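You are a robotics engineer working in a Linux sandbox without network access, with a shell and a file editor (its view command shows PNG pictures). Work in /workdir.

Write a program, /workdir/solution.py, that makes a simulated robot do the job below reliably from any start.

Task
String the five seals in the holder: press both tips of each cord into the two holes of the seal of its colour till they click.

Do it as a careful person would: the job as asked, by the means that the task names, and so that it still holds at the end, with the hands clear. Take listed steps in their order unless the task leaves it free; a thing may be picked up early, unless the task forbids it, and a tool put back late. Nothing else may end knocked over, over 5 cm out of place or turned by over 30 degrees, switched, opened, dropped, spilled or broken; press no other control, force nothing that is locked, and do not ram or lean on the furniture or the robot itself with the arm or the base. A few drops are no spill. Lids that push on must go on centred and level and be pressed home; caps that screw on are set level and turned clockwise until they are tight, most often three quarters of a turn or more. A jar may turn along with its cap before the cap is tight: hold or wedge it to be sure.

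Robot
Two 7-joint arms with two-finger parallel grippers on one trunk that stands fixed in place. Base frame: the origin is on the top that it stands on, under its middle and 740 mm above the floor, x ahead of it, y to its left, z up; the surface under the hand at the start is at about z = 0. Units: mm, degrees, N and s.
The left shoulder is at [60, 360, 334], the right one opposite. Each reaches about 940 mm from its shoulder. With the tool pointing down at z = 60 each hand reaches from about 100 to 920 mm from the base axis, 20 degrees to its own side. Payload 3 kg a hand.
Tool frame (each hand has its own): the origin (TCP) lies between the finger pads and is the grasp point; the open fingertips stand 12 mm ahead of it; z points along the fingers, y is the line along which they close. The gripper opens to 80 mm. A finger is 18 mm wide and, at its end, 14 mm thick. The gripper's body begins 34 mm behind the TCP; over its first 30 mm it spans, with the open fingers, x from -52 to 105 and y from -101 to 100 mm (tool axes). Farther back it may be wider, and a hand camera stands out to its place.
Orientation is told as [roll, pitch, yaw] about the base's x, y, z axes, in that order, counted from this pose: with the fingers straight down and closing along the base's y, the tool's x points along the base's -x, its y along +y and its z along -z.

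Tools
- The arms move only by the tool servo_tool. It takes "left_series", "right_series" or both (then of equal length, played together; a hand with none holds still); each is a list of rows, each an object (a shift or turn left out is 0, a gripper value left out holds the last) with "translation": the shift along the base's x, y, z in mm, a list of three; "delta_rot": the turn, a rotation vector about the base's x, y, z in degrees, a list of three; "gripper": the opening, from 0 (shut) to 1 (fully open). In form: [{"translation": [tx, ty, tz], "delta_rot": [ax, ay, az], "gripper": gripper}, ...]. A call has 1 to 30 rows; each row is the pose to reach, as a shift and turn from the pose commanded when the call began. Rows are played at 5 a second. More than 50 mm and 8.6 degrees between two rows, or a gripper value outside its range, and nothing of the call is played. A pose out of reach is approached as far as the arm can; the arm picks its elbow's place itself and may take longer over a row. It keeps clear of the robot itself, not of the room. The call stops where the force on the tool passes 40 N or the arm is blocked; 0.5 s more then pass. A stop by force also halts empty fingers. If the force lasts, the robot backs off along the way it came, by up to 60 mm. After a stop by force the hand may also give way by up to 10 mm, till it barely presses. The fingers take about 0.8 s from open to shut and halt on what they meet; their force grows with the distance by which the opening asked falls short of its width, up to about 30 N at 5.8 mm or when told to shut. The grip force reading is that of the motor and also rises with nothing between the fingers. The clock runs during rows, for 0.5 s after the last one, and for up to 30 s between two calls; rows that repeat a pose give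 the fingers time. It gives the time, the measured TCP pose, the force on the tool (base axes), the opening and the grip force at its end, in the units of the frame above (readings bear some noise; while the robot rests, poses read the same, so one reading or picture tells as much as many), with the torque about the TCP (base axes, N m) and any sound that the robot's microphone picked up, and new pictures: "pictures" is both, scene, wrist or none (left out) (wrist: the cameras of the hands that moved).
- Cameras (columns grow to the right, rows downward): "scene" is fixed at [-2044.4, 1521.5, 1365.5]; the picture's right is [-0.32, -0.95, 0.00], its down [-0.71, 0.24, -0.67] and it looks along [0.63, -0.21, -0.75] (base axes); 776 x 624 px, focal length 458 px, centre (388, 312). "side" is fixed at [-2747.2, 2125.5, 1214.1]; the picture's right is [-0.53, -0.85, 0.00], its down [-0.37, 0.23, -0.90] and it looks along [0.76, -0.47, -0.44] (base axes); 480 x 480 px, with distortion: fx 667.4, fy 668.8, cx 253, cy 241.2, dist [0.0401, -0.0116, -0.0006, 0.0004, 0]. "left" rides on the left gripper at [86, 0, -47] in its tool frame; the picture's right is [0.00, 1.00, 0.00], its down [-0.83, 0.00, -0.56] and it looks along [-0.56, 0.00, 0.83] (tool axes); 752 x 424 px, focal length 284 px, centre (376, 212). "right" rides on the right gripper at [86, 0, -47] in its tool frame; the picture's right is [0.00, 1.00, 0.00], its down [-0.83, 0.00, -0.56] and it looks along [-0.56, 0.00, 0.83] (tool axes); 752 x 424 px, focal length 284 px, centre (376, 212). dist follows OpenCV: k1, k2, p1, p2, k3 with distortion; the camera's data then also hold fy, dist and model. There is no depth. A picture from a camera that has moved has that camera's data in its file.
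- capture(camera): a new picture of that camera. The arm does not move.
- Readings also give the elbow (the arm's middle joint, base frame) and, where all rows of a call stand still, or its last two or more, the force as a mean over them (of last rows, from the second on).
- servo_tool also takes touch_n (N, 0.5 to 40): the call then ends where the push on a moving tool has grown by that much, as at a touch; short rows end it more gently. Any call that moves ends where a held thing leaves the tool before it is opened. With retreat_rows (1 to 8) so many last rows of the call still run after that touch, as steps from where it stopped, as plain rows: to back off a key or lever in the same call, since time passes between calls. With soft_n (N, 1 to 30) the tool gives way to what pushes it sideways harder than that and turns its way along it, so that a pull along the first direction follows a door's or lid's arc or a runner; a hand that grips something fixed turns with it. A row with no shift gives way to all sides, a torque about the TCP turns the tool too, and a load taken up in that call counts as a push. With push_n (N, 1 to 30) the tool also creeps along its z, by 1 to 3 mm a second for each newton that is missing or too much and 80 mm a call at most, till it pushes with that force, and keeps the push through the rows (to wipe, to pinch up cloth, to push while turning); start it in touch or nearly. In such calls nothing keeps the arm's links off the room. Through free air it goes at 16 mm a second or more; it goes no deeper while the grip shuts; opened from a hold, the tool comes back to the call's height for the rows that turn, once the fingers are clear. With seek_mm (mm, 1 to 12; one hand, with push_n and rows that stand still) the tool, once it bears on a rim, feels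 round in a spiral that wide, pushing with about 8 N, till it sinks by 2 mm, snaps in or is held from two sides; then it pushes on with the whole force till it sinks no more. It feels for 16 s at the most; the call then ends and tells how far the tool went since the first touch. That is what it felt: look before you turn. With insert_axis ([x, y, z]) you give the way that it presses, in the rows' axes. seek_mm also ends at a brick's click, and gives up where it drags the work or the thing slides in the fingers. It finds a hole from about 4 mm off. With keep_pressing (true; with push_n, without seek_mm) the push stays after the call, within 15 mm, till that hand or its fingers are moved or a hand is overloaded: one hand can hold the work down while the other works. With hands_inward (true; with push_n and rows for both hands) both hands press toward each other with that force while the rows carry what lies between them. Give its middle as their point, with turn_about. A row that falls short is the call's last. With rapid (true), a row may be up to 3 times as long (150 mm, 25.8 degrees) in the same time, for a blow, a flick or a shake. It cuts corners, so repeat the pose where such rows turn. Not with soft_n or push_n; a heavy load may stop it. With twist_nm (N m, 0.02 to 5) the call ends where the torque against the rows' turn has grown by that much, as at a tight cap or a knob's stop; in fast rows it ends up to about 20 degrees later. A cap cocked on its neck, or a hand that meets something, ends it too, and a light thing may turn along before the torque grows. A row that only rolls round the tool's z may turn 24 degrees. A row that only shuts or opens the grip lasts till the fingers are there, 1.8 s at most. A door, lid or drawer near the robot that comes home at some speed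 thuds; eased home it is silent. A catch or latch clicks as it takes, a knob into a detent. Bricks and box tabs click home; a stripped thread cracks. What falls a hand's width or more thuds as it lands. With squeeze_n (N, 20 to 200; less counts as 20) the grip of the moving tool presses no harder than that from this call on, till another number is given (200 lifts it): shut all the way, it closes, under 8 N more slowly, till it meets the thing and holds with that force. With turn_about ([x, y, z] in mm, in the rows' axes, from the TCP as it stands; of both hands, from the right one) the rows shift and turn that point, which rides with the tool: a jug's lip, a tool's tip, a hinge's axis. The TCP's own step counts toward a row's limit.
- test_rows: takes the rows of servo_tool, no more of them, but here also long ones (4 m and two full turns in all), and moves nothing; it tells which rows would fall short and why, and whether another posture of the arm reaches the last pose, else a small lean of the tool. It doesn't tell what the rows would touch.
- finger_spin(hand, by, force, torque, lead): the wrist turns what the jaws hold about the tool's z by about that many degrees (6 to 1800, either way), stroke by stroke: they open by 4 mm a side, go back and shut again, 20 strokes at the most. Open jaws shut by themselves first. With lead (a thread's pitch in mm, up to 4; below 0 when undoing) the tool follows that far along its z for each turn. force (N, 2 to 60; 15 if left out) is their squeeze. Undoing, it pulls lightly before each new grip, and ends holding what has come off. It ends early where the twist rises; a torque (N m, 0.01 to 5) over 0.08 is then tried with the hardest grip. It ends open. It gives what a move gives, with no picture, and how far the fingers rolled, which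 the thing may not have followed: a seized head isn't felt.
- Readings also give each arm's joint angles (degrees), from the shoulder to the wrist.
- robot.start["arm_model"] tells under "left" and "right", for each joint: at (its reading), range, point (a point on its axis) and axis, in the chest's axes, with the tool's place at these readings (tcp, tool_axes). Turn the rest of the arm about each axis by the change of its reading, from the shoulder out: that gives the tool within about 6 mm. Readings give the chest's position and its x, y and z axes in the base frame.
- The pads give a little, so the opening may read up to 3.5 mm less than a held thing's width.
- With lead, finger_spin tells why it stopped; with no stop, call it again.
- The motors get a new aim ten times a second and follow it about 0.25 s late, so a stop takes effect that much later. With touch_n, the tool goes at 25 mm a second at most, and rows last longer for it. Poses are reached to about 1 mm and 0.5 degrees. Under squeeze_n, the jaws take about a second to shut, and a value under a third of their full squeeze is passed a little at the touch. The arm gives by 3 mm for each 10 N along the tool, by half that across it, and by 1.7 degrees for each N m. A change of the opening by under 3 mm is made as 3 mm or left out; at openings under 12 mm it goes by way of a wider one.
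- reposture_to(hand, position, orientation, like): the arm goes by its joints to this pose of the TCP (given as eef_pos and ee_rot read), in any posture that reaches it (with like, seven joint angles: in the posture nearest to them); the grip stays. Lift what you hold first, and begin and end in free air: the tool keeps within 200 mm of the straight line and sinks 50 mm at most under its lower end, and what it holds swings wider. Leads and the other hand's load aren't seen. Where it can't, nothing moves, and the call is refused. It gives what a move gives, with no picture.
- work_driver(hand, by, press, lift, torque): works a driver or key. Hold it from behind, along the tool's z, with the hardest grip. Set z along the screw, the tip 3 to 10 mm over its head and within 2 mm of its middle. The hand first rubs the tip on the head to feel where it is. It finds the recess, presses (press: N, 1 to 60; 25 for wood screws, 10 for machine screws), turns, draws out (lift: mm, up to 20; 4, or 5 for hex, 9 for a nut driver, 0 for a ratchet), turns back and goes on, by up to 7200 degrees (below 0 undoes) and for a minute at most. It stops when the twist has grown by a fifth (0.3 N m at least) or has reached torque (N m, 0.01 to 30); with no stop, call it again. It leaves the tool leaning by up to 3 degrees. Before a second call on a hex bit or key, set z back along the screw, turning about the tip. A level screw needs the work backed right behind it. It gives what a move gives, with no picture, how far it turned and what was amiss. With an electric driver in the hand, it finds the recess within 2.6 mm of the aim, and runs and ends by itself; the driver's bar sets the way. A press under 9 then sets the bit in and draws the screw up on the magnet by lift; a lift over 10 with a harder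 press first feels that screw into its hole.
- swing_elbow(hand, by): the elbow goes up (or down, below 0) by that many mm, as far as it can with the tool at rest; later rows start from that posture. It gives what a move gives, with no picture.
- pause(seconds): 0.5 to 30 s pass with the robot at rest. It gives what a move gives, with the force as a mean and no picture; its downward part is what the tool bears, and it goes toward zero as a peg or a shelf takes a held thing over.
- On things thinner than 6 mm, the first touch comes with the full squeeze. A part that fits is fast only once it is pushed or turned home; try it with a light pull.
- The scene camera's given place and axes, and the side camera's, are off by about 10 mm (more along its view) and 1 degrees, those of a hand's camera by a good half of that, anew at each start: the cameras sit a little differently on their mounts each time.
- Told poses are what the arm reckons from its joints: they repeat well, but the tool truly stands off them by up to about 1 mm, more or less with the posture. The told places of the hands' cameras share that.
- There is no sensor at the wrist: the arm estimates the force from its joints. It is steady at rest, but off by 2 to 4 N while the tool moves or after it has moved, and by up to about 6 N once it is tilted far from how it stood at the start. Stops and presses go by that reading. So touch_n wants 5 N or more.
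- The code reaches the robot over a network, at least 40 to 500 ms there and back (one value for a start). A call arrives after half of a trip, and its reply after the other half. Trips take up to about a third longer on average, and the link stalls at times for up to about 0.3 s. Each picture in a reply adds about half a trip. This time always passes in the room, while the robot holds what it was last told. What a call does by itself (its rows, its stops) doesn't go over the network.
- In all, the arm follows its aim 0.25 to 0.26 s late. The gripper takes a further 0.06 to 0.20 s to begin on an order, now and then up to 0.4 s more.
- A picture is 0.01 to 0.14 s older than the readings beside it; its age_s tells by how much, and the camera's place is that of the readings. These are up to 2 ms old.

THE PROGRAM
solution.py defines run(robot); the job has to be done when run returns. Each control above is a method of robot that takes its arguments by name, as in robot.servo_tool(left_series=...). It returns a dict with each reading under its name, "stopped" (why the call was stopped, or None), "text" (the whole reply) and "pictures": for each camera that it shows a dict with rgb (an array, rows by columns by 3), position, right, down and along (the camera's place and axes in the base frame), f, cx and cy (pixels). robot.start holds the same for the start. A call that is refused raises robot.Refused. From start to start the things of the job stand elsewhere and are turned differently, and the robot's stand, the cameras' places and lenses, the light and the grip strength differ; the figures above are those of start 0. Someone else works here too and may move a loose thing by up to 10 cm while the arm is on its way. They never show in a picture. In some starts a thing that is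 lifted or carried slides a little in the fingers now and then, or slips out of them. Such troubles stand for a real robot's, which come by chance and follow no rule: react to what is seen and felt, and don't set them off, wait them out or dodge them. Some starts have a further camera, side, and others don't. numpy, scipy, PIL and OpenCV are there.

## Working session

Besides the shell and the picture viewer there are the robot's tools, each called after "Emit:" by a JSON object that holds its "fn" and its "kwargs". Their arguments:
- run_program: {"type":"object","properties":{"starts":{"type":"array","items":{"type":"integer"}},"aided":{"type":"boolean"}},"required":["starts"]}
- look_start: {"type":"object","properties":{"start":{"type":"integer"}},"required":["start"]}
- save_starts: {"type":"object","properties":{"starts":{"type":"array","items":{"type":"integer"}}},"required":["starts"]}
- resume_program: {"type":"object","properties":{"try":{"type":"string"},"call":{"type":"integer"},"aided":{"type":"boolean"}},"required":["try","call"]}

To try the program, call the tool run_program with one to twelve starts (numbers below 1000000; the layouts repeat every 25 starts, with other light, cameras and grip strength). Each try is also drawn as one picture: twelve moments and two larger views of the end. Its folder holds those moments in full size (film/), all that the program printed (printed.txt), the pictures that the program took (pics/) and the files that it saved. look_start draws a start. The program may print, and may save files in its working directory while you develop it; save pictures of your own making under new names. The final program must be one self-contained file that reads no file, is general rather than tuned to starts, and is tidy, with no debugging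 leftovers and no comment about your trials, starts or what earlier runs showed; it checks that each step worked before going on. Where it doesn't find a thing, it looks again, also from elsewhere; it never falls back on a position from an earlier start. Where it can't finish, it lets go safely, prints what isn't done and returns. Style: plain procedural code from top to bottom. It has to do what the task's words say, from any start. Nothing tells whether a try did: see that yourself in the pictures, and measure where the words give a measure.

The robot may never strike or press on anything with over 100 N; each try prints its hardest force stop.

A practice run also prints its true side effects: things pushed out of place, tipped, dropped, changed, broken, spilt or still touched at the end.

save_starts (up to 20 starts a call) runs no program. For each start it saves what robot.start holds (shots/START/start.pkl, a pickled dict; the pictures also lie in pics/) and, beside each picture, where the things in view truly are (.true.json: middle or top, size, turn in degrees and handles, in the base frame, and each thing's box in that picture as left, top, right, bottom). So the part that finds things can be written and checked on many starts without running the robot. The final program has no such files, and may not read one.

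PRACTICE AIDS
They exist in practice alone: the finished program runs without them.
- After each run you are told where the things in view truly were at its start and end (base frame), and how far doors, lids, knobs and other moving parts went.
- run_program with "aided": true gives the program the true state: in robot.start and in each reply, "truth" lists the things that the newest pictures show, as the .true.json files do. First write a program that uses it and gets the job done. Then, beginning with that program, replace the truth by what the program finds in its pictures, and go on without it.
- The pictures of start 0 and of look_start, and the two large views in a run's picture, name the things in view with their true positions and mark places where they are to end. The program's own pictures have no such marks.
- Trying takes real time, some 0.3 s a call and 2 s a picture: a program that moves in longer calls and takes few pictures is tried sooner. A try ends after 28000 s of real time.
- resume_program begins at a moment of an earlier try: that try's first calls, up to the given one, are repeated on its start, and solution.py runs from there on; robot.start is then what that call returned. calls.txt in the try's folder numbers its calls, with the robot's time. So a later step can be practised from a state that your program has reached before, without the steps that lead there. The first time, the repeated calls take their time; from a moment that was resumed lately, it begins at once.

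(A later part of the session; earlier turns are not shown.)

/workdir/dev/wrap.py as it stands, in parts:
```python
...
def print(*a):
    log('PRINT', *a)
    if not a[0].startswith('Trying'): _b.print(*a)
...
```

```bash
cd /workdir && sed -n 1480,1998p solution.py
```

```text
def plan_step(job, colour):
    """What to do next with a cord: press a tip home, lay one where that can be done, or else draw the cord there."""
    hands = pressing_hands(job, colour)
    tips = sorted(job.tips[colour], key=lambda tip: -span_to_seal(job, tip))
    moves = len(job.laid[colour])
    missing = 2 - len(tips) - len(job.filled[colour])
    direct = [plan for plan in (plan_stringing(job, tip, hands, 1 + 0.7 * max(moves - 2, 0)) for tip in tips) if plan]
    ready = [plan.tip for plan in direct if span_to_seal(job, plan.tip) < SLACK_SPAN]
    for plan in direct:
        if any(tip is not plan.tip for tip in ready) or job.filled[colour] or moves + job.pulls[colour] >= 5:
            return SimpleNamespace(colour=colour, pick=plan, spots=None, trouble=0, cost=15 * missing)
    ways = [(0, mate, [tip for tip in tips if tip is not mate]) for mate in ready[:len(tips) - 1]]
    ways += [(6 * len(ways), None, tips), (16 + 4 * job.pulls[colour], None, None)]
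    draped, best = lies_over_holder(job, colour), None
    tangled = any(over + (-under if moves else under) > PLAIN_CROSSING for over, under in crossings(job, colour))
    for penalty, mate, handles in ways:
        if best and best.trouble < penalty + 2:
            break
        spots = list(islice(resting_spots(job, colour, hands, mate), 14))
        plan = plan_moving(job, handles or [], CARRY_GRIPS, spots, HANDS)
        trouble = penalty + (plan.cost if plan else 0)
        if (plan or (spots and handles is None)) and (not best or trouble < best.trouble):
            far = not plan or np.linalg.norm(spots[0].centre - plan.tip.centre) > 120
            whole = not mate and (far or ready or missing or tangled)
            aloft = bool(whole or draped) * (OFF_TANGLE if draped or tangled else OFF_BENCH)
            best = SimpleNamespace(colour=colour, pick=plan, spots=spots, aloft=aloft, draped=draped, trouble=trouble,
                                   cost=trouble + spots[0].cost + spots[-1].cost + 15 * missing - 50 * draped)
    return best


# ---------------------------------------------------------------- handling a tip

def near_views(job, plan):
    """A posture and a tool place near a plan's hover from which its tip is in plain sight, from two sides.

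    The fingers keep out of the loops of the strung seals, which they could hook on the way."""
    hand, tip, hover = plan.hand, plan.tip, plan.place + plan.lift
    turn, length, rise = np.mgrid[0:360:45, 0:76:25, 0:91:30].reshape(3, -1)
    shifts = length[:, None] * heading(azimuth_of(plan.axes[:, 1]) + turn) + rise[:, None] * UP
    q = shifted(hand, np.tile(plan.hover, (len(shifts), 1)), shifts)
    gap = np.minimum(clearances(hand, q, surroundings(job, hand), plan.opening).min(1), 2 * joint_room(q).min(1))
    shot = SimpleNamespace(**dict(vars(job.last_shot[hand]), place=hover, axes=plan.axes, opening=plan.opening))
    marks, eyes = tip.centre + np.outer([-14, -5, 5, 16], tip.way), camera_of(shot)[0] + shifts
    from_edges = cv2.distanceTransform(np.pad(in_sight(shot)[1:-1, 1:-1], 1), cv2.DIST_L2, 3)
    sight_lines = marks + (eyes[:, None] - marks) * np.linspace(0.05, 0.8, 25)[:, None, None, None]
    margin = np.minimum(sampled(shot, from_edges, marks - shifts[:, None]).min(1),
                        3 * distance_to(job_solids(job) + mast_solids(), sight_lines).min((0, 2)))
    from_loops = distance_to(loop_solids(job, tip.colour), hover + shifts)
    merit = (1.5 * np.minimum(gap, 14) + 1.5 * np.clip(margin, 0, 16) + 0.6 * np.minimum(from_loops, 22)
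             - 1000 * ((gap < 5) | (margin < 2)))
    sights, away = unit(eyes - tip.centre), np.linalg.norm(shifts, axis=1)
    spread = np.degrees(np.arccos(np.clip(sights @ sights.T, -1, 1)))
    merits = (merit - away / 16)[:, None] + merit - away / 8 + 1.5 * np.minimum(spread, 20) - 1000 * (spread < 12)
    if merits.max() < -500:
        raise Setback('there is no room to look at the tip')
    first, second = np.unravel_index(merits.argmax(), merits.shape)
    return q[first], hover + shifts[second]


def lift_force(job):
    return job.now[job.hand + '_wrist_force'][2]


def bear_down(job, force, floor, step=1.5):
    """Lowers the tool step by step toward a place, till it is there or meets a force, or till a click is heard.

    The arm also gives sideways under a load; each step makes up for that, as a tip that leans would jam."""
    for _ in range(25):
        rest = floor - pose(job, job.hand)[0]
        if job.clicked or lift_force(job) > force or rest[2] > -0.25:
            break
        reply = play(job, job.hand, [{'translation': np.clip(rest, [-0.9, -0.9, -step], 0.9).tolist()}])
        if reply['stopped']:
            break


def set_down(job, plan):
    """Lowers the open fingers round a tip; tells how much higher than reckoned they found the bench under it.

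    A tip for pressing is gripped as low as can be.  Each hand feels for the bench once and then keeps just
    off it, as fingers that shut on the bench scrape and jolt."""
    hand, for_pressing = plan.hand, plan.grip is PRESS_GRIP
    on_bench = for_pressing and finger_points(plan.place, plan.axes, 0)[:, 2].min() < 0.5
    if plan.lift[:2].any():
        glide_freely(job, hand, plan.place + plan.lift * [1, 1, 0] + 14 * UP, plan.axes)
    glide_freely(job, hand, plan.place + 14 * UP, plan.axes)
    glide(job, hand, plan.place + (2.5 if for_pressing else 0.8) * UP, plan.axes, stride=2, touch_n=8)
    if for_pressing or plan.grip.bare:
        job.clicked = False
        floor = job.bench[hand] + 0.5 if on_bench and hand in job.bench else -2.0
        bear_down(job, lift_force(job) + 3, plan.place + floor * UP, 1.0)
    high = pose(job, hand)[0][2] - plan.place[2]
    under_tip = plan.tip.centre[2] - finger_points(*pose(job, hand), 0)[:, 2].min()
    if high > 2.0 and (for_pressing or under_tip < 0.5):
        raise Setback('something lies under the fingers')
    if on_bench and -1.2 < high < 0.3:
        job.bench.setdefault(hand, high)
    return job.bench.get(hand, 0.0) if on_bench else 0.0


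def shut_on(job, plan):
    """Sets the fingers down on both sides of a tip and shuts them; job.held then tells how it sits in them."""
    hand, tip = plan.hand, plan.tip
    bench = set_down(job, plan)
    set_fingers(job, hand, 0)
    if not plan.grip.bare and not BARREL_RADIUS < job.now[hand + '_opening'] < 2 * BARREL_RADIUS + 3:
        raise Setback(f'the fingers missed the {tip.colour} tip')
    place, axes = pose(job, hand)
    job.held = in_hand(tip, place - bench * UP, axes)
    job.held.grip = plan.grip


def check_grip(job):
    if job.now[job.hand + '_opening'] < BARREL_RADIUS and not job.held.grip.bare:
        raise Setback(f'the {job.held.colour} tip slipped out of the fingers')


def near_shots(job, plan):
    """Shots of a plan's tip: two with the hand held as for the grip, and then more from other sides."""
    with suppress(Setback):
        first, second = near_views(job, plan)
        travel(job, plan.hand, first)
        yield look(job, plan.hand)
        glide_freely(job, plan.hand, second, plan.axes)
        yield look(job, plan.hand)
    yield from islice(shots_round(job, plan.tip.centre), 4)


def get_ready(job, plan):
    take_turn(job, plan.hand)
    if abs(job.now[plan.hand + '_opening'] - plan.opening) > 3:
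        set_fingers(job, plan.hand, plan.opening)


def measured_grip(job, step):
    """Measures a step's tip from near by, and plans the grip anew."""
    plan = step.pick
    get_ready(job, plan)
    tip = locate_tip(job, near_shots(job, plan), plan.tip)
    if not tip:
        raise Setback(f'the {step.colour} tip is not where it was seen')
    skew = plan.grip.skew + (azimuth_of(plan.tip.way) - azimuth_of(tip.way) + 180) % 360 - 180
    unturned = SimpleNamespace(**dict(vars(plan.grip), skew=np.clip(skew, -52, 52)))
    plan.tip.centre, plan.tip.way = tip.centre, tip.way
    exact = plan_grip(job, plan.hand, tip, plan.grip, 2)
    if step.spots:
        exact = (exact or plan_moving(job, [tip], CARRY_GRIPS, step.spots, [plan.hand])
                 or plan_grip(job, plan.hand, tip, unturned, 2))
    if not exact:
        raise Setback(f'the {step.colour} tip cannot be taken as it lies')
    return exact


def cord_grip(job, step):
    """Finds a grip on a step's bare cord, for when its tips cannot be taken.

    The fingers cannot feel so thin a thing: if the cord still lies there afterwards, the grip has missed."""
    job.pulls[step.colour] += 1
    if job.filled[step.colour]:
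        step.spots = [nearer_seal(job, spot) for spot in step.spots]
    plan = plan_moving(job, handles_on_cord(job, step.colour), CORD_GRIPS, step.spots, HANDS)
    if not plan:
        raise Setback(f'the {step.colour} cord cannot be taken as it lies')
    job.missed.append((plan.tip.centre, plan.grip))
    return plan


def pick_up(job, plan):
    """Grips a tip or a cord and lifts it."""
    hand = plan.hand
    get_ready(job, plan)
    turn = np.linalg.norm(rotvec(plan.axes @ pose(job, hand)[1].T))
    swing = np.abs(plan.hover - joints(job, hand)).max()
    if turn < 15 and swing < 45 and can_glide(job, hand, plan.place + plan.lift, plan.axes):
        glide_freely(job, hand, plan.place + plan.lift, plan.axes)
    else:
        travel(job, hand, plan.hover)
    shut_on(job, plan)
    glide_freely(job, hand, plan.place + plan.lift)
    check_grip(job)


def corners_by_seal(job):
    """A way on which the wrist turns before the seal, where the cord is slack and hangs clear of the bench."""
    ahead = 65 if job.filled[job.held.colour] else 90
    return np.tile(job.holes[job.held.colour].mean(0) - ahead * job.back + 85 * UP, (2, 1))


def corners_aloft(job, start, end, height):
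    """A way on which the whole cord is lifted off what it lies on, and comes down slantwise where there is room."""
    others = {colour: 1 for colour in COLOURS if colour != job.held.colour}

    def crowding(place):
        cords = ink_under(job, place, 0, np.arange(-40.0, 41), np.arange(-40.0, 41), others)
        return cords + 0.5 * np.linalg.norm(place - start) + 10 * max(abs(place[1]) - 190, 0)

    middle = end + ((job.holder - end) @ job.back - 135) * job.back
    landing = min((middle + side * 125 * job.along for side in (1, -1)), key=crowding)
    return np.array([start, landing]) * [1, 1, 0] + height * UP


def carry(job, goal, corners):
    travel(job, job.hand, goal, corners)
    check_grip(job)


def lay_down(job, spots, aloft=0, draped=False):
    """Lays the held tip on the first of some spots that it can reach, without pulling at the cord's other end."""
    hand, held = job.hand, job.held
    plan = plan_laying(job, hand, held, held.grip, spots)
    if not plan:
        raise Setback(f'there is no place to lay the {held.colour} tip')
    job.laid[held.colour].append(plan.spot.centre)
    start, end = pose(job, hand)[0], plan.place + plan.lift
    corners = (start + np.outer(ROUTE_SHARES[1:3], end - start)) * [1, 1, 0] + CARRY_HEIGHT * UP
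    if job.filled[held.colour]:
        if draped or np.abs(plan.hover - joints(job, hand)).max() > 60:
            corners = corners_by_seal(job)
        if draped:
            corners[0] = (start + 2 * job.holes[held.colour].mean(0)) / 3
            corners[:, 2] = 215
    elif aloft:
        corners = corners_aloft(job, start, end, aloft)
    carry(job, plan.hover, corners)
    if not held.grip.bare:
        glide_freely(job, hand, plan.place + 0.25 * plan.lift, plan.axes)
    glide(job, hand, plan.place, stride=2, touch_n=7)
    set_fingers(job, hand, max(NARROW, job.now[hand + '_opening'] + 8))
    job.held = None
    glide(job, hand, pose(job, hand)[0] + 14 * UP)
    set_fingers(job, hand, WIDE)
    glide_freely(job, hand, plan.place + PICK_LIFT if can_glide(job, hand, plan.place + PICK_LIFT, plan.axes) else end)


def sinks_in(job, mouth):
    """Lowers the held tip from a little over a tool place, and presses it in till it clicks or the grip gives.

    A pin in its hole goes on sinking as the force grows; one that stands beside the hole does not."""
    unloaded = min(lift_force(job), 4)
    glide(job, job.hand, mouth + 1.5 * UP)
    depths = []
    for force in (5.5, 13):
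        bear_down(job, unloaded + force, mouth - 4 * UP)
        depths.append(mouth[2] - pose(job, job.hand)[0][2])
    if depths[1] > min(depths[0] + 0.8, 2.2):
        bear_down(job, unloaded + 28, np.append(pose(job, job.hand)[0][:2], mouth[2] - PIN_DEPTH - 1.5))
    return job.clicked or mouth[2] - pose(job, job.hand)[0][2] > min(depths[0] + 2.5, 3.3)


def enter_hole(job, plan):
    """Feels for a hole with the held tip's pin, nearer and farther than it seems to lie, and presses the tip in."""
    hand, held = job.hand, job.held
    pin, forward = plan.axes @ (held.centre + TIP_END * held.way), np.cross(plan.axes[:, 1], UP)
    mouth = job.holes[held.colour][plan.hole] - pin
    job.clicked = False
    for ahead in PROBES:
        glide_freely(job, hand, mouth + ahead * forward + 4 * UP, plan.axes, stride=6)
        aside = seal_shift(job, look(job, hand), held.colour)
        if sinks_in(job, mouth + ahead * forward + aside):
            play(job, hand, [{'translation': [0, 0, rise]} for rise in (-1, -1, 2)])
            job.holes[held.colour] = job.holes[held.colour] + ahead * forward / 2 + aside
            return
        play(job, hand, [{'translation': [0, 0, 6 + 0.25 * lift_force(job)]}])
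    glide(job, hand, plan.place + plan.lift)
    raise Setback(f'the {held.colour} tip did not find its hole')


def press_tail(job, hole):
    """Drives home a tip that stands half way in its hole: the fingers, upright and shut round the cord, bear on it."""
    hand = job.hand
    facing = pose(job, hand)[1]
    for lean, swing in product((0, -10, -20, -30, -45), (0, 12, -12)):
        axes = leaning(azimuth_of(facing[:, 0]) + swing, lean)
        home = hole + (TIP_SHOULDER - TIP_TAIL) * UP - axes @ [min(-lean / 6, 7.5), 0, 12]
        if fingers_fit(job, home, axes, NARROW) and can_glide(job, hand, home + 5 * UP, axes):
            glide(job, hand, home + 10 * UP, axes)
            glide(job, hand, home + 8.5 * UP, axes)
            if np.linalg.norm(pose(job, hand)[0] - home - 8.5 * UP) < 1.8:
                break
    else:
        return
    set_fingers(job, hand, 2 * CORD_RADIUS + 1.4)
    unloaded = min(lift_force(job), 4)
    bear_down(job, unloaded + 5, home - 4 * UP)
    play(job, hand, [{'translation': [0, 0, 2]}])
    set_fingers(job, hand, 0)
    bear_down(job, unloaded + 30, home - 4 * UP)
    play(job, hand, [{'translation': [0, 0, np.clip(0.2 * lift_force(job), 0.5, 5)]}])
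    set_fingers(job, hand, NARROW)


def draw_back(job):
    """Draws the fingers out from under the cord of a standing tip before they rise: a tug would unseat the tip."""
    hand = job.hand
    axes = pose(job, hand)[1]
    away = heading(azimuth_of(axes[:, 0]))
    for choices in ([(32, 12), (25, 20), (12, 22)], [(25, 30), (14, 30), (0, 30)], [(7, 50), (0, 35), (0, 15)]):
        places = [pose(job, hand)[0] + back * away + rise * UP for back, rise in choices]
        glide(job, hand, next((place for place in places if can_glide(job, hand, place, axes)), places[-1]), stride=8)


def finish_press(job, colour, k):
    for _ in range(2):
        if not job.clicked:
            press_tail(job, job.holes[colour][k])
    if not job.clicked:
        job.unheard.add((colour, k))
    draw_back(job)


def press_home(job):
    """Presses the held tip into its seal till it clicks, and lets go of it."""
    hand, held = job.hand, job.held
    check_held(job, [look(job, hand)])
    plan = plan_press(job, hand, held)
    if not plan:
        raise Setback(f'the {held.colour} seal is out of reach')
    carry(job, plan.hover, corners_by_seal(job))
    shots = [look(job, hand)]
    for rise in (34, 48):
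        glide_freely(job, hand, plan.place + rise * UP, plan.axes)
        shots.append(look(job, hand))
        if slide_in(shots, held)[1] > 0.8:
            break
    check_held(job, *combinations(shots, 2))
    enter_hole(job, plan)
    set_fingers(job, hand, NARROW)
    job.held = None
    job.filled[held.colour].append(plan.hole)
    job.seen_home.discard(held.colour)
    finish_press(job, held.colour, plan.hole)


def press_again(job, colour, k):
    """Comes down on a tip that stands out of its hole, and drives it home."""
    hole = job.holes[colour][k]
    plans = [reach(job, hand, hole + 42 * UP, leaning(azimuth_of(side * job.along) + swing, 0), NARROW, PRESS_LIFT)
             for swing, side, hand in product((0, 25, -25), (1, -1), HANDS)]
    plan = max(filter(None, plans), default=None,
               key=lambda plan: plan.merit + 8 * (plan.hand == job.hand) - 15 * abs(plan.axes[:, 0] @ job.back))
    if not plan:
        raise Setback(f'the {colour} seal is out of reach')
    get_ready(job, plan)
    travel(job, plan.hand, plan.hover)
    glide(job, plan.hand, plan.place, plan.axes, stride=5, touch_n=12)
    job.clicked = False
    finish_press(job, colour, k)


def recover(job):
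    """Lays down what the hand still holds, opens it and takes it off the bench."""
    hand = job.hand
    if job.held and job.now[hand + '_opening'] > 2 * CORD_RADIUS:
        try:
            lay_down(job, list(islice(resting_spots(job, job.held.colour, HANDS, None), 20)))
        except Setback:
            glide(job, hand, pose(job, hand)[0] - 15 * UP, stride=3, touch_n=6)
    job.held = None
    set_fingers(job, hand, max(NARROW, job.now[hand + '_opening'] + 4))
    place = pose(job, hand)[0]
    if place[2] < 50:
        glide(job, hand, np.append(place[:2], 58))
    set_fingers(job, hand, NARROW)


# ---------------------------------------------------------------- the job

def new_job(robot):
    """What is known at the start: till they are seen, the holder and the chart may stand anywhere along the bench."""
    things = {'holder': [box([280, 0, 0], [60, 300, SEAL_TOP + 4])], 'seals': [], 'wall': end_wall_solids(90),
              'chart': chart_solids(np.array([310.0, 0, 0]), 0, 420) + [box([540, 0, 0], [100, 420, 182])]}
    return SimpleNamespace(robot=robot, now=dict(robot.start), hand=None, held=None, things=things, board=[],
                           mount={hand: np.zeros(6) for hand in HANDS}, holes={}, tips={}, ink=None, breaks=None,
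                           missed=[], last_shot={}, bench={}, barred={hand: [] for hand in HANDS},
                           grid=level_grid(MAP_MIDDLE, MAP_HALF, BARREL_RADIUS, 1), dice=np.random.default_rng(0),
                           filled={colour: [] for colour in COLOURS}, laid={colour: [] for colour in COLOURS},
                           setbacks=dict.fromkeys(COLOURS, 0), pulls=dict.fromkeys(COLOURS, 0),
                           clicked=False, popped=False, stirred=set(), lost=set(), gaping=set(), unheard=set(),
                           seen_home=set())


def hindrance(job, colour):
    """What speaks for leaving a cord till later: a loose cord lies on it, or its loop would hang over other tips."""
    covered = any(over - under > PLAIN_CROSSING for over, under in crossings(job, colour))
    beneath = sum(under_loops(job, [colour], tip.centre)
                  for other in open_colours(job) if other != colour for tip in job.tips[other])
    return 30 * covered + 8 * min(beneath, 2) * (not job.filled[colour])


def choose_step(job, colours, current):
    """Stays with the cord in hand as long as that goes well; else takes the one that is easiest and safest to do."""
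    steps = [plan_step(job, current)] if current in colours else []
    if not steps or not steps[0] or max(steps[0].trouble, hindrance(job, current)) > 12:
        steps += [plan_step(job, colour) for colour in colours if colour != current]
    steps = [step for step in steps if step]
    return min(steps, default=None,
               key=lambda step: step.cost + hindrance(job, step.colour) + 3 * job.setbacks[step.colour])


def freeing_step(job, colour):
    """A step that lifts away a loose cord which a half-strung one has dragged along, if that is easy, or None.

    Else the second tip would close the loop round that cord, which could then draw the seal out of the holder."""
    hooked = [other for other in open_colours(job) if other in job.stirred and not job.filled[other]]
    for other in hooked if len(job.filled[colour]) == 1 else []:
        step = plan_step(job, other)
        if step and step.spots and step.trouble < 15:
            step.aloft = OFF_TANGLE
            return step
    return None


def do_step(job, step):
    """Carries a step out, or leaves things safe for another try; tells whether it worked."""
    attempts = [(step.pick.tip.centre, step.pick.grip)] if step.pick else []
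    job.stirred = set()
    try:
        pick_up(job, measured_grip(job, step) if step.pick else cord_grip(job, step))
        if step.spots:
            lay_down(job, step.spots, step.aloft, step.draped)
        else:
            press_home(job)
        return True
    except Setback as setback:
        print(f'Trying again: {setback}.')
        job.setbacks[step.colour] += 1
        job.missed += attempts
        recover(job)
        return False


def doubtful_colours(job):
    """The seals to look at from the side: where a hole shows or no click was heard, and in the end all of them."""
    return [colour for colour in COLOURS
            if job.filled[colour] and colour not in job.lost and job.setbacks[colour] < 2 * MOST_SETBACKS
            and (colour in dict(job.gaping | job.unheard) or not (open_colours(job) or colour in job.seen_home))]


def check_seating(job, colour):
    """Looks whether the tips in a seal are home, presses again those that are not, and notes those that are gone."""
    fits = side_fits(job, colour)
    doubts = {k: ((colour, k) in job.gaping) * (1 + job.popped) + ((colour, k) in job.unheard) for k in fits}
    gone = [k for k, fit in fits.items() if max(fit) < (0.7 + 0.3 * min(doubts[k], 2)) * TIP_FIT]
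    proud = [k for k, (home, out) in fits.items() if out > home + PROUD_LEAD and k not in gone]
    job.unheard -= {(colour, k) for k in fits}
    job.seen_home.discard(colour)
    if fits and not gone and not proud:
        job.seen_home.add(colour)
    if colour not in job.seen_home or colour in dict(job.gaping):
        job.setbacks[colour] += 2
    for k in gone:
        print(f'Trying again: a {colour} tip is not in its hole.')
        job.filled[colour].remove(k)
    for k in proud:
        print(f'Trying again: a {colour} tip is not home.')
        try:
            press_again(job, colour, k)
        except Setback as setback:
            print(f'Trying again: {setback}.')


def string_seals(job):
    current, step, at_a_loss = None, None, 0
    for _ in range(MOST_STEPS):
        survey(job, [current] if current in open_colours(job) else open_colours(job))
        doubtful = doubtful_colours(job)
        for colour in doubtful:
            check_seating(job, colour)
        if doubtful:
            continue
        if not open_colours(job):
            return
        step = step and freeing_step(job, step.colour)
        if step:
            do_step(job, step)
            continue
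        step = choose_step(job, open_colours(job), current)
        if step:
            current, at_a_loss = step.colour, 0
            if not do_step(job, step) and job.setbacks[current] % 3 == 0:
                current = None
        elif at_a_loss < 2:
            current, at_a_loss = None, at_a_loss + 1
            take_turn(job, OTHER[job.hand])
        else:
            raise Setback('no loose tip can be taken')


def clear_hands(job):
    for hand in HANDS:
        try:
            set_fingers(job, hand, WIDE)
            park(job, hand)
        except Setback as setback:
            print(f'The {hand} arm stays where it is: {setback}.')


def report(job):
    undone = [f'{2 - len(job.filled[colour])} {colour} tip(s) not in the seal'
              for colour in COLOURS if len(job.filled[colour]) < 2]
    undone += [f'{colour} tips not seen to be home'
               for colour in COLOURS if len(job.filled[colour]) == 2 and colour not in job.seen_home]
    undone += [f'the {colour} seal is out of the holder' for colour in COLOURS if colour in job.lost]
    print('Not done: ' + '; '.join(undone) + '.' if undone else 'All five seals are strung.')


def run(robot):
    job = new_job(robot)
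    try:
        for hand in reversed(HANDS):
            shots = calibrate(job, hand)
        place_chart(job, shots[::2])
        string_seals(job)
    except Setback as setback:
        print(f'Giving up: {setback}.')
    clear_hands(job)
    report(job)
```

View /workdir/runs/035_start335/film.png

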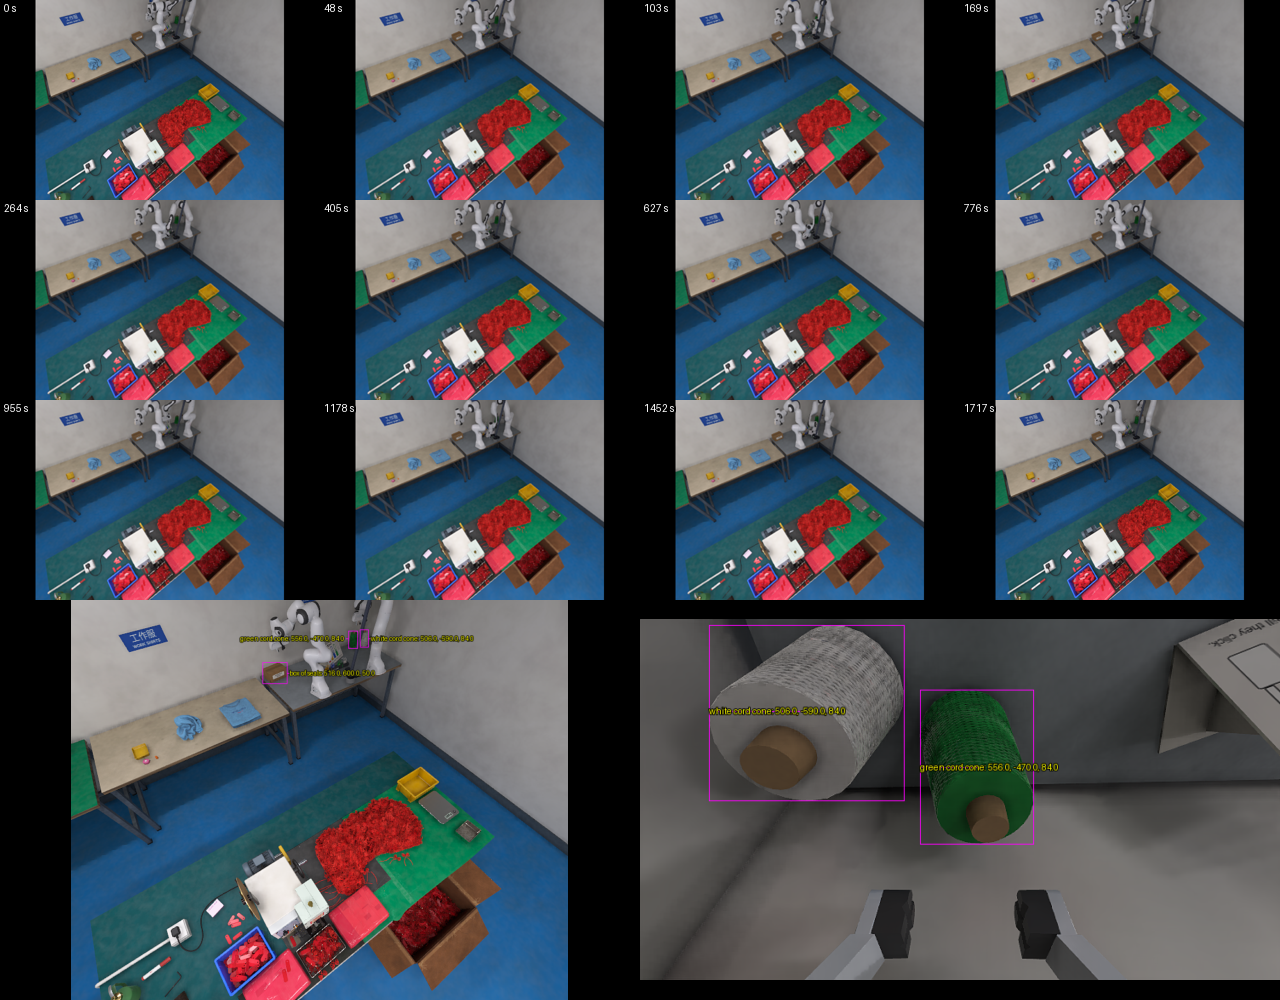

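```bash
cd /workdir && for s in 325 326 327 328 329 330 331 332 333 334 335 336; do echo -n "$s: "; grep -c -i -E "snap|click" runs/035_start$s/calls.txt; done; head -5 runs/035_start335/calls.txt | cut -c1-250; grep -n -i -E "stop|force" runs/035_start335/calls.txt | head -10 | cut -c1-250; python3 -c "
from PIL import Image
print(Image.open('/workdir/runs/035_start335/film.png').size)"
```

```text
325: 0
326: 0
327: 0
328: 0
329: 0
330: 0
331: 0
332: 0
333: 0
334: 0
335: 0
336: 0
1 2.8 s reposture_to
2 4.6 s servo_tool
3 7.3 s reposture_to
4 8.8 s pause
5 9.2 s capture
(1280, 1000)
```

Emit:
{"fn": "run_program", "kwargs": {"starts": [337,338,339,340,341,342,343,344,345,346,347,348]}}

```text
start 337: the program ran to its end; ended at 1567 s after 1160 calls; force stops 0; side effects: seal gold tipped; picture: runs/036_start337/film.png
truly, at the start (base frame, mm): red cord middle [125.0, -63.0, 2.0]; red cord tip middle [185.0, -49.0, 4.0], turned -74.0 degrees; red cord tip middle [196.0, -86.0, 4.0], turned -74.0 degrees; gold cord middle [139.0, 169.0, 2.0]; gold cord tip middle [210.0, 165.0, 4.0], turned -78.0 degrees; blue cord middle [49.0, -103.0, 2.0]; blue cord tip middle [119.0, -109.0, 4.0], turned -111.0 degrees; blue cord tip middle [106.0, -145.0, 4.0], turned -111.0 degrees; green cord middle [108.0, 84.0, 3.0]; green cord tip middle [175.0, 82.0, 4.0], turned -68.0 degrees; green cord tip middle [155.0, 39.0, 4.0], turned -95.0 degrees; white cord middle [129.0, 62.0, 4.0]; white cord tip middle [181.0, 94.0, 4.0], turned -99.0 degrees; seal chart middle [479.0, 91.0, 89.0], turned -95.0 degrees; red seal middle [271.0, 190.0, 31.0], turned -90.0 degrees; white seal middle [271.0, -130.0, 31.0], turned -90.0 degrees
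truly, at the end (base frame, mm): red cord middle [295.0, 205.0, 64.0]; red cord tip middle [271.0, 180.0, 60.0], turned -108.0 degrees; red cord tip middle [271.0, 201.0, 61.0], turned 72.0 degrees; gold cord middle [222.0, -18.0, 32.0]; gold cord tip middle [154.0, 9.0, 5.0], turned 119.0 degrees; gold cord tip middle [197.0, -13.0, 4.0], turned 72.0 degrees; blue cord middle [245.0, -1.0, 66.0]; blue cord tip middle [271.0, 40.0, 60.0], turned -169.0 degrees; blue cord tip middle [271.0, 19.0, 60.0], turned -160.0 degrees; green cord middle [260.0, -25.0, 67.0]; green cord tip middle [271.0, -39.0, 60.0], turned -164.0 degrees; green cord tip middle [271.0, -60.0, 60.0], turned 16.0 degrees; white cord middle [261.0, -82.0, 72.0]; white cord tip middle [271.0, -141.0, 60.0], turned -161.0 degrees; white cord tip middle [271.0, -119.0, 60.0], turned 63.0 degrees; green cord cone middle [556.0, -470.0, 84.0], turned -90.0 degrees
Trying again: the hand fell short of its aim.
Trying again: the blue tip cannot be taken as it lies.
Trying again: something lies under the fingers.
Not done: 1 gold tip(s) not in the seal; the gold seal is out of the holder.

start 338: the program ran to its end; ended at 1410 s after 1087 calls; force stops 0; side effects: none; picture: runs/036_start338/film.png
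truly, at the start (base frame, mm): seal chart middle [481.0, 14.0, 89.0], turned -114.0 degrees; box of seals middle [516.0, 600.0, 50.0], turned -85.0 degrees; green seal middle [271.0, -50.0, 31.0], turned -90.0 degrees; white seal middle [271.0, -130.0, 31.0], turned -90.0 degrees; green cord cone middle [556.0, -470.0, 84.0], turned -90.0 degrees
truly, at the end (base frame, mm): red cord middle [285.0, 158.0, 64.0]; red cord tip middle [271.0, 179.0, 60.0], turned 101.0 degrees; red cord tip middle [271.0, 200.0, 60.0], turned -33.0 degrees; gold cord middle [295.0, 132.0, 68.0]; gold cord tip middle [271.0, 121.0, 60.0], turned -62.0 degrees; gold cord tip middle [271.0, 100.0, 60.0], turned 117.0 degrees; blue cord middle [242.0, 42.0, 62.0]; blue cord tip middle [271.0, 40.0, 60.0], turned -161.0 degrees; blue cord tip middle [271.0, 19.0, 60.0], turned -24.0 degrees; green cord middle [257.0, -77.0, 60.0]; green cord tip middle [271.0, -60.0, 60.0], turned 71.0 degrees; green cord tip middle [271.0, -39.0, 60.0], turned -124.0 degrees; white cord middle [254.0, -108.0, 57.0]; white cord tip middle [271.0, -140.0, 60.0], turned -139.0 degrees; white cord tip middle [271.0, -119.0, 60.0], turned 70.0 degrees; green cord cone middle [556.0, -470.0, 84.0], turned -90.0 degrees
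Trying again: the arm finds no way to its next posture.
All five seals are strung.

start 339: the program ran to its end; ended at 1480 s after 918 calls; force stops 0; side effects: none; picture: runs/036_start339/film.png
truly, at the start (base frame, mm): red cord middle [113.0, -181.0, 2.0]; red cord tip middle [178.0, -152.0, 4.0], turned -82.0 degrees; red cord tip middle [184.0, -191.0, 4.0], turned -82.0 degrees; gold cord middle [131.0, 181.0, 2.0]; gold cord tip middle [200.0, 163.0, 4.0], turned -121.0 degrees; gold cord tip middle [180.0, 130.0, 4.0], turned -121.0 degrees; blue cord middle [43.0, -219.0, 2.0]; blue cord tip middle [111.0, -192.0, 4.0], turned -87.0 degrees; blue cord tip middle [111.0, -234.0, 4.0], turned -87.0 degrees; green cord middle [120.0, 31.0, 2.0]; green cord tip middle [188.0, 51.0, 4.0], turned -90.0 degrees; green cord tip middle [189.0, 12.0, 4.0], turned -90.0 degrees; white cord middle [122.0, -66.0, 2.0]; white cord tip middle [188.0, -40.0, 4.0], turned -84.0 degrees; white cord tip middle [192.0, -79.0, 4.0], turned -84.0 degrees; seal chart middle [537.0, -70.0, 89.0], turned -92.0 degrees
truly, at the end (base frame, mm): red cord middle [250.0, 58.0, 70.0]; red cord tip middle [271.0, 80.0, 61.0], turned 115.0 degrees; red cord tip middle [271.0, 100.0, 60.0], turned 71.0 degrees; gold cord middle [246.0, 31.0, 57.0]; gold cord tip middle [271.0, -1.0, 60.0], turned -152.0 degrees; gold cord tip middle [271.0, 20.0, 61.0], turned -150.0 degrees; blue cord middle [266.0, -59.0, 67.0]; blue cord tip middle [271.0, -60.0, 60.0], turned -56.0 degrees; blue cord tip middle [271.0, -81.0, 60.0], turned -55.0 degrees; green cord middle [251.0, -122.0, 60.0]; green cord tip middle [271.0, -140.0, 60.0], turned -70.0 degrees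; green cord tip middle [271.0, -161.0, 61.0], turned -118.0 degrees; white cord middle [250.0, -204.0, 64.0]; white cord tip middle [271.0, -220.0, 60.0], turned 170.0 degrees; white cord tip middle [271.0, -241.0, 60.0], turned -64.0 degrees; green cord cone middle [556.0, -570.0, 84.0], turned -90.0 degrees
All five seals are strung.

start 340: the program ran to its end; ended at 1300 s after 995 calls; force stops 0; side effects: none; picture: runs/036_start340/film.png
truly, at the start (base frame, mm): seal chart middle [471.0, 5.0, 89.0], turned -107.0 degrees; white seal middle [271.0, -130.0, 31.0], turned -90.0 degrees; green seal middle [271.0, -50.0, 31.0], turned -90.0 degrees; box of seals middle [516.0, 600.0, 50.0], turned -85.0 degrees; blue seal middle [271.0, 30.0, 31.0], turned -90.0 degrees; green cord cone middle [556.0, -470.0, 84.0], turned -90.0 degrees; gold seal middle [271.0, 110.0, 31.0], turned -90.0 degrees
truly, at the end (base frame, mm): red cord middle [236.0, 198.0, 67.0]; red cord tip middle [271.0, 180.0, 60.0], turned 62.0 degrees; red cord tip middle [271.0, 201.0, 61.0], turned -34.0 degrees; gold cord middle [284.0, 141.0, 70.0]; gold cord tip middle [271.0, 121.0, 60.0], turned -153.0 degrees; blue cord middle [249.0, 57.0, 64.0]; blue cord tip middle [271.0, 19.0, 60.0], turned 117.0 degrees; blue cord tip middle [271.0, 40.0, 60.0], turned 79.0 degrees; green cord middle [240.0, -55.0, 60.0]; green cord tip middle [271.0, -60.0, 60.0], turned -27.0 degrees; green cord tip middle [271.0, -39.0, 60.0], turned 62.0 degrees; white cord middle [238.0, -126.0, 59.0]; white cord tip middle [271.0, -120.0, 60.0], turned -65.0 degrees; white cord tip middle [271.0, -141.0, 60.0], turned -109.0 degrees; green cord cone middle [556.0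, -470.0, 84.0], turned -90.0 degrees; white cord cone middle [506.0, -590.0, 84.0], turned -90.0 degrees
All five seals are strung.

start 341: the program ran to its end; ended at 1553 s after 969 calls; force stops 0; side effects: none; picture: runs/036_start341/film.png
truly, at the start (base frame, mm): seal chart middle [483.0, -58.0, 89.0], turned -111.0 degrees; green cord cone middle [556.0, -570.0, 84.0], turned -90.0 degrees; white seal middle [271.0, -230.0, 31.0], turned -90.0 degrees; white cord cone middle [506.0, -690.0, 84.0], turned -90.0 degrees; green seal middle [271.0, -150.0, 31.0], turned -90.0 degrees; blue seal middle [271.0, -70.0, 31.0], turned -90.0 degrees; red seal middle [271.0, 90.0, 31.0], turned -90.0 degrees
truly, at the end (base frame, mm): red cord middle [251.0, 80.0, 62.0]; red cord tip middle [271.0, 101.0, 60.0], turned -27.0 degrees; red cord tip middle [271.0, 80.0, 60.0], turned -162.0 degrees; gold cord middle [257.0, 42.0, 58.0]; gold cord tip middle [272.0, 21.0, 60.0], turned -158.0 degrees; gold cord tip middle [271.0, 0.0, 60.0], turned 117.0 degrees; blue cord middle [293.0, -52.0, 62.0]; blue cord tip middle [271.0, -60.0, 60.0], turned 57.0 degrees; blue cord tip middle [271.0, -81.0, 60.0], turned 18.0 degrees; green cord middle [247.0, -125.0, 61.0]; green cord tip middle [271.0, -139.0, 60.0], turned -119.0 degrees; green cord tip middle [271.0, -160.0, 60.0], turned -27.0 degrees; white cord middle [246.0, -212.0, 61.0]; white cord tip middle [271.0, -240.0, 60.0], turned -64.0 degrees; white cord tip middle [271.0, -219.0, 60.0], turned -100.0 degrees; green cord cone middle [556.0, -570.0, 84.0], turned -90.0 degrees
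All five seals are strung.

start 342: the program ran to its end; ended at 1894 s after 1200 calls; force stops 0; side effects: none; picture: runs/036_start342/film.png
truly, at the start (base frame, mm): seal chart middle [477.0, -101.0, 89.0], turned -110.0 degrees; box of seals middle [516.0, 600.0, 50.0], turned -85.0 degrees; green seal middle [271.0, -50.0, 31.0], turned -90.0 degrees; white seal middle [271.0, -130.0, 31.0], turned -90.0 degrees; blue seal middle [271.0, 30.0, 31.0], turned -90.0 degrees; gold seal middle [271.0, 110.0, 31.0], turned -90.0 degrees
truly, at the end (base frame, mm): red cord middle [243.0, 176.0, 57.0]; red cord tip middle [271.0, 180.0, 60.0], turned 27.0 degrees; red cord tip middle [271.0, 200.0, 61.0], turned 26.0 degrees; gold cord middle [249.0, 83.0, 64.0]; gold cord tip middle [271.0, 100.0, 60.0], turned -109.0 degrees; gold cord tip middle [271.0, 121.0, 60.0], turned 12.0 degrees; blue cord middle [253.0, 49.0, 61.0]; blue cord tip middle [271.0, 40.0, 60.0], turned 149.0 degrees; blue cord tip middle [271.0, 19.0, 60.0], turned -154.0 degrees; green cord middle [269.0, -58.0, 65.0]; green cord tip middle [271.0, -60.0, 60.0], turned 152.0 degrees; green cord tip middle [271.0, -39.0, 60.0], turned 97.0 degrees; white cord middle [256.0, -128.0, 56.0]; white cord tip middle [271.0, -120.0, 60.0], turned -73.0 degrees; white cord tip middle [271.0, -141.0, 60.0], turned 62.0 degrees; green cord cone middle [556.0, -470.0, 84.0], turned -90.0 degrees
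Trying again: something lies under the fingers.
All five seals are strung.

start 343: the program ran to its end; ended at 1225 s after 876 calls; force stops 0; side effects: none; picture: runs/036_start343/film.png
truly, at the start (base frame, mm): blue cord middle [130.0, -184.0, 2.0]; seal chart middle [476.0, -17.0, 89.0], turned -100.0 degrees; red seal middle [271.0, 190.0, 31.0], turned -90.0 degrees; green seal middle [271.0, -50.0, 31.0], turned -90.0 degrees; white seal middle [271.0, -130.0, 31.0], turned -90.0 degrees; blue seal middle [271.0, 30.0, 31.0], turned -90.0 degrees; gold seal middle [271.0, 110.0, 31.0], turned -90.0 degrees; green cord cone middle [556.0, -470.0, 84.0], turned -90.0 degrees; box of seals middle [516.0, 600.0, 50.0], turned -85.0 degrees
truly, at the end (base frame, mm): red cord middle [238.0, 181.0, 62.0]; red cord tip middle [271.0, 201.0, 60.0], turned -125.0 degrees; red cord tip middle [271.0, 180.0, 60.0], turned 18.0 degrees; gold cord middle [238.0, 117.0, 62.0]; gold cord tip middle [271.0, 121.0, 60.0], turned -27.0 degrees; blue cord middle [246.0, 46.0, 61.0]; blue cord tip middle [271.0, 20.0, 60.0], turned 18.0 degrees; green cord middle [299.0, -56.0, 68.0]; green cord tip middle [271.0, -61.0, 60.0], turned -17.0 degrees; green cord tip middle [271.0, -40.0, 60.0], turned -100.0 degrees; white cord middle [250.0, -104.0, 60.0]; white cord tip middle [271.0, -141.0, 60.0], turned -118.0 degrees; white cord tip middle [271.0, -120.0, 60.0], turned 152.0 degrees; green cord cone middle [556.0, -470.0, 84.0], turned -90.0 degrees; white cord cone middle [506.0, -590.0, 84.0], turned -90.0 degrees; box of seals middle [516.0, 600.0, 50.0], turned -85.0 degrees
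All five seals are strung.

start 344: the program ran to its end; ended at 1321 s after 1047 calls; force stops 0; side effects: none; picture: runs/036_start344/film.png
truly, at the start (base frame, mm): seal chart middle [492.0, -48.0, 89.0], turned -76.0 degrees; box of seals middle [516.0, 600.0, 50.0], turned -85.0 degrees; gold seal middle [271.0, 110.0, 31.0], turned -90.0 degrees
truly, at the end (base frame, mm): red cord middle [238.0, 180.0, 67.0]; red cord tip middle [271.0, 201.0, 60.0], turned 56.0 degrees; red cord tip middle [271.0, 180.0, 60.0], turned 15.0 degrees; gold cord middle [277.0, 137.0, 66.0]; gold cord tip middle [271.0, 120.0, 60.0], turned 167.0 degrees; gold cord tip middle [271.0, 99.0, 60.0], turned 162.0 degrees; blue cord middle [250.0, 55.0, 58.0]; blue cord tip middle [271.0, 41.0, 60.0], turned 101.0 degrees; blue cord tip middle [271.0, 20.0, 60.0], turned -117.0 degrees; green cord middle [247.0, -71.0, 65.0]; green cord tip middle [271.0, -60.0, 60.0], turned -161.0 degrees; green cord tip middle [271.0, -39.0, 60.0], turned 17.0 degrees; white cord middle [289.0, -162.0, 64.0]; white cord tip middle [271.0, -141.0, 60.0], turned 29.0 degrees; white cord tip middle [271.0, -120.0, 60.0], turned -61.0 degrees; green cord cone middle [556.0, -470.0, 84.0], turned -90.0 degrees
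All five seals are strung.

start 345: the program ran to its end; ended at 1636 s after 1117 calls; force stops 0; side effects: none; picture: runs/036_start345/film.png
truly, at the start (base frame, mm): white seal middle [271.0, -130.0, 31.0], turned -90.0 degrees; seal chart middle [483.0, 83.0, 89.0], turned -109.0 degrees; green seal middle [271.0, -50.0, 31.0], turned -90.0 degrees; box of seals middle [516.0, 600.0, 50.0], turned -85.0 degrees; red seal middle [271.0, 190.0, 31.0], turned -90.0 degrees; gold seal middle [271.0, 110.0, 31.0], turned -90.0 degrees; green cord cone middle [556.0, -470.0, 84.0], turned -90.0 degrees
truly, at the end (base frame, mm): red cord middle [268.0, 226.0, 64.0]; red cord tip middle [271.0, 179.0, 60.0], turned -164.0 degrees; red cord tip middle [271.0, 201.0, 60.0], turned 143.0 degrees; gold cord middle [300.0, 125.0, 64.0]; blue cord tip middle [271.0, 20.0, 60.0], turned 109.0 degrees; green cord middle [238.0, -35.0, 59.0]; green cord tip middle [271.0, -60.0, 61.0], turned -20.0 degrees; green cord tip middle [272.0, -39.0, 60.0], turned 18.0 degrees; white cord middle [299.0, -113.0, 68.0]; white cord tip middle [271.0, -120.0, 60.0], turned -60.0 degrees; white cord tip middle [271.0, -141.0, 60.0], turned 28.0 degrees; green cord cone middle [556.0, -470.0, 84.0], turned -90.0 degrees; white cord cone middle [506.0, -590.0, 84.0], turned -90.0 degrees; box of seals middle [516.0, 600.0, 50.0], turned -85.0 degrees
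Trying again: the arm finds no way to its next posture.
Trying again: something lies under the fingers.
All five seals are strung.

start 346: the program ran to its end; ended at 1443 s after 979 calls; force stops 0; side effects: none; picture: runs/036_start346/film.png
truly, at the start (base frame, mm): box of seals middle [516.0, 600.0, 50.0], turned -85.0 degrees; seal chart middle [497.0, 166.0, 89.0], turned -80.0 degrees; green seal middle [271.0, -50.0, 31.0], turned -90.0 degrees; white seal middle [271.0, -130.0, 31.0], turned -90.0 degrees; blue seal middle [271.0, 30.0, 31.0], turned -90.0 degrees; red seal middle [271.0, 190.0, 31.0], turned -90.0 degrees; green cord cone middle [556.0, -470.0, 84.0], turned -90.0 degrees
truly, at the end (base frame, mm): red cord middle [235.0, 192.0, 62.0]; red cord tip middle [271.0, 179.0, 60.0], turned 61.0 degrees; red cord tip middle [271.0, 200.0, 60.0], turned 143.0 degrees; gold cord middle [238.0, 124.0, 64.0]; gold cord tip middle [271.0, 100.0, 60.0], turned -118.0 degrees; gold cord tip middle [271.0, 121.0, 60.0], turned -161.0 degrees; blue cord middle [237.0, 25.0, 64.0]; blue cord tip middle [271.0, 41.0, 60.0], turned -68.0 degrees; blue cord tip middle [271.0, 20.0, 60.0], turned -28.0 degrees; green cord middle [258.0, -18.0, 61.0]; green cord tip middle [271.0, -61.0, 60.0], turned -153.0 degrees; green cord tip middle [271.0, -40.0, 60.0], turned -108.0 degrees; white cord middle [279.0, -96.0, 70.0]; white cord tip middle [271.0, -120.0, 60.0], turned 27.0 degrees; white cord tip middle [271.0, -141.0, 60.0], turned 71.0 degrees; green cord cone middle [556.0, -470.0, 84.0], turned -90.0 degrees
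All five seals are strung.

start 347: the program ran to its end; ended at 1528 s after 1042 calls; force stops 0; side effects: none; picture: runs/036_start347/film.png
truly, at the start (base frame, mm): seal chart middle [429.0, 34.0, 89.0], turned -104.0 degrees; red seal middle [271.0, 190.0, 31.0], turned -90.0 degrees; white seal middle [271.0, -130.0, 31.0], turned -90.0 degrees; green seal middle [271.0, -50.0, 31.0], turned -90.0 degrees; box of seals middle [516.0, 600.0, 50.0], turned -85.0 degrees; blue seal middle [271.0, 30.0, 31.0], turned -90.0 degrees
truly, at the end (base frame, mm): red cord middle [256.0, 190.0, 68.0]; red cord tip middle [271.0, 179.0, 60.0], turned -162.0 degrees; red cord tip middle [271.0, 200.0, 60.0], turned -115.0 degrees; gold cord middle [248.0, 119.0, 56.0]; gold cord tip middle [271.0, 99.0, 59.0], turned 127.0 degrees; gold cord tip middle [271.0, 120.0, 60.0], turned -36.0 degrees; blue cord middle [298.0, 35.0, 57.0]; blue cord tip middle [271.0, 19.0, 60.0], turned 116.0 degrees; blue cord tip middle [271.0, 40.0, 60.0], turned -64.0 degrees; green cord middle [247.0, -49.0, 52.0]; green cord tip middle [271.0, -40.0, 60.0], turned 65.0 degrees; green cord tip middle [271.0, -61.0, 60.0], turned -170.0 degrees; white cord middle [296.0, -156.0, 68.0]; white cord tip middle [271.0, -120.0, 60.0], turned 19.0 degrees; white cord tip middle [271.0, -140.0, 60.0], turned 66.0 degrees; green cord cone middle [556.0, -470.0, 84.0], turned -90.0 degrees
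Trying again: a gold tip is not home.
All five seals are strung.

start 348: the program ran to its end; ended at 1170 s after 916 calls; force stops 0; side effects: none; picture: runs/036_start348/film.png
truly, at the start (base frame, mm): seal chart middle [452.0, 47.0, 89.0], turned -116.0 degrees; box of seals middle [516.0, 650.0, 50.0], turned -85.0 degrees; green seal middle [271.0, 0.0, 31.0], turned -90.0 degrees; white seal middle [271.0, -80.0, 31.0], turned -90.0 degrees; blue seal middle [271.0, 80.0, 31.0], turned -90.0 degrees; gold seal middle [271.0, 160.0, 31.0], turned -90.0 degrees; red seal middle [271.0, 240.0, 31.0], turned -90.0 degrees
truly, at the end (base frame, mm): red cord middle [253.0, 263.0, 59.0]; red cord tip middle [271.0, 250.0, 60.0], turned 117.0 degrees; red cord tip middle [271.0, 230.0, 60.0], turned -17.0 degrees; gold cord middle [249.0, 133.0, 60.0]; gold cord tip middle [271.0, 170.0, 60.0], turned -20.0 degrees; gold cord tip middle [271.0, 149.0, 60.0], turned -57.0 degrees; blue cord middle [244.0, 100.0, 58.0]; blue cord tip middle [271.0, 91.0, 60.0], turned -163.0 degrees; blue cord tip middle [271.0, 70.0, 60.0], turned 63.0 degrees; green cord middle [305.0, 16.0, 64.0]; green cord tip middle [271.0, -10.0, 60.0], turned 116.0 degrees; green cord tip middle [271.0, 11.0, 60.0], turned 35.0 degrees; white cord middle [293.0, -108.0, 62.0]; white cord tip middle [271.0, -70.0, 60.0], turned 57.0 degrees; white cord tip middle [271.0, -91.0, 60.0], turned -25.0 degrees; white cord cone middle [506.0, -540.0, 84.0], turned -90.0 degrees
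All five seals are strung.
```

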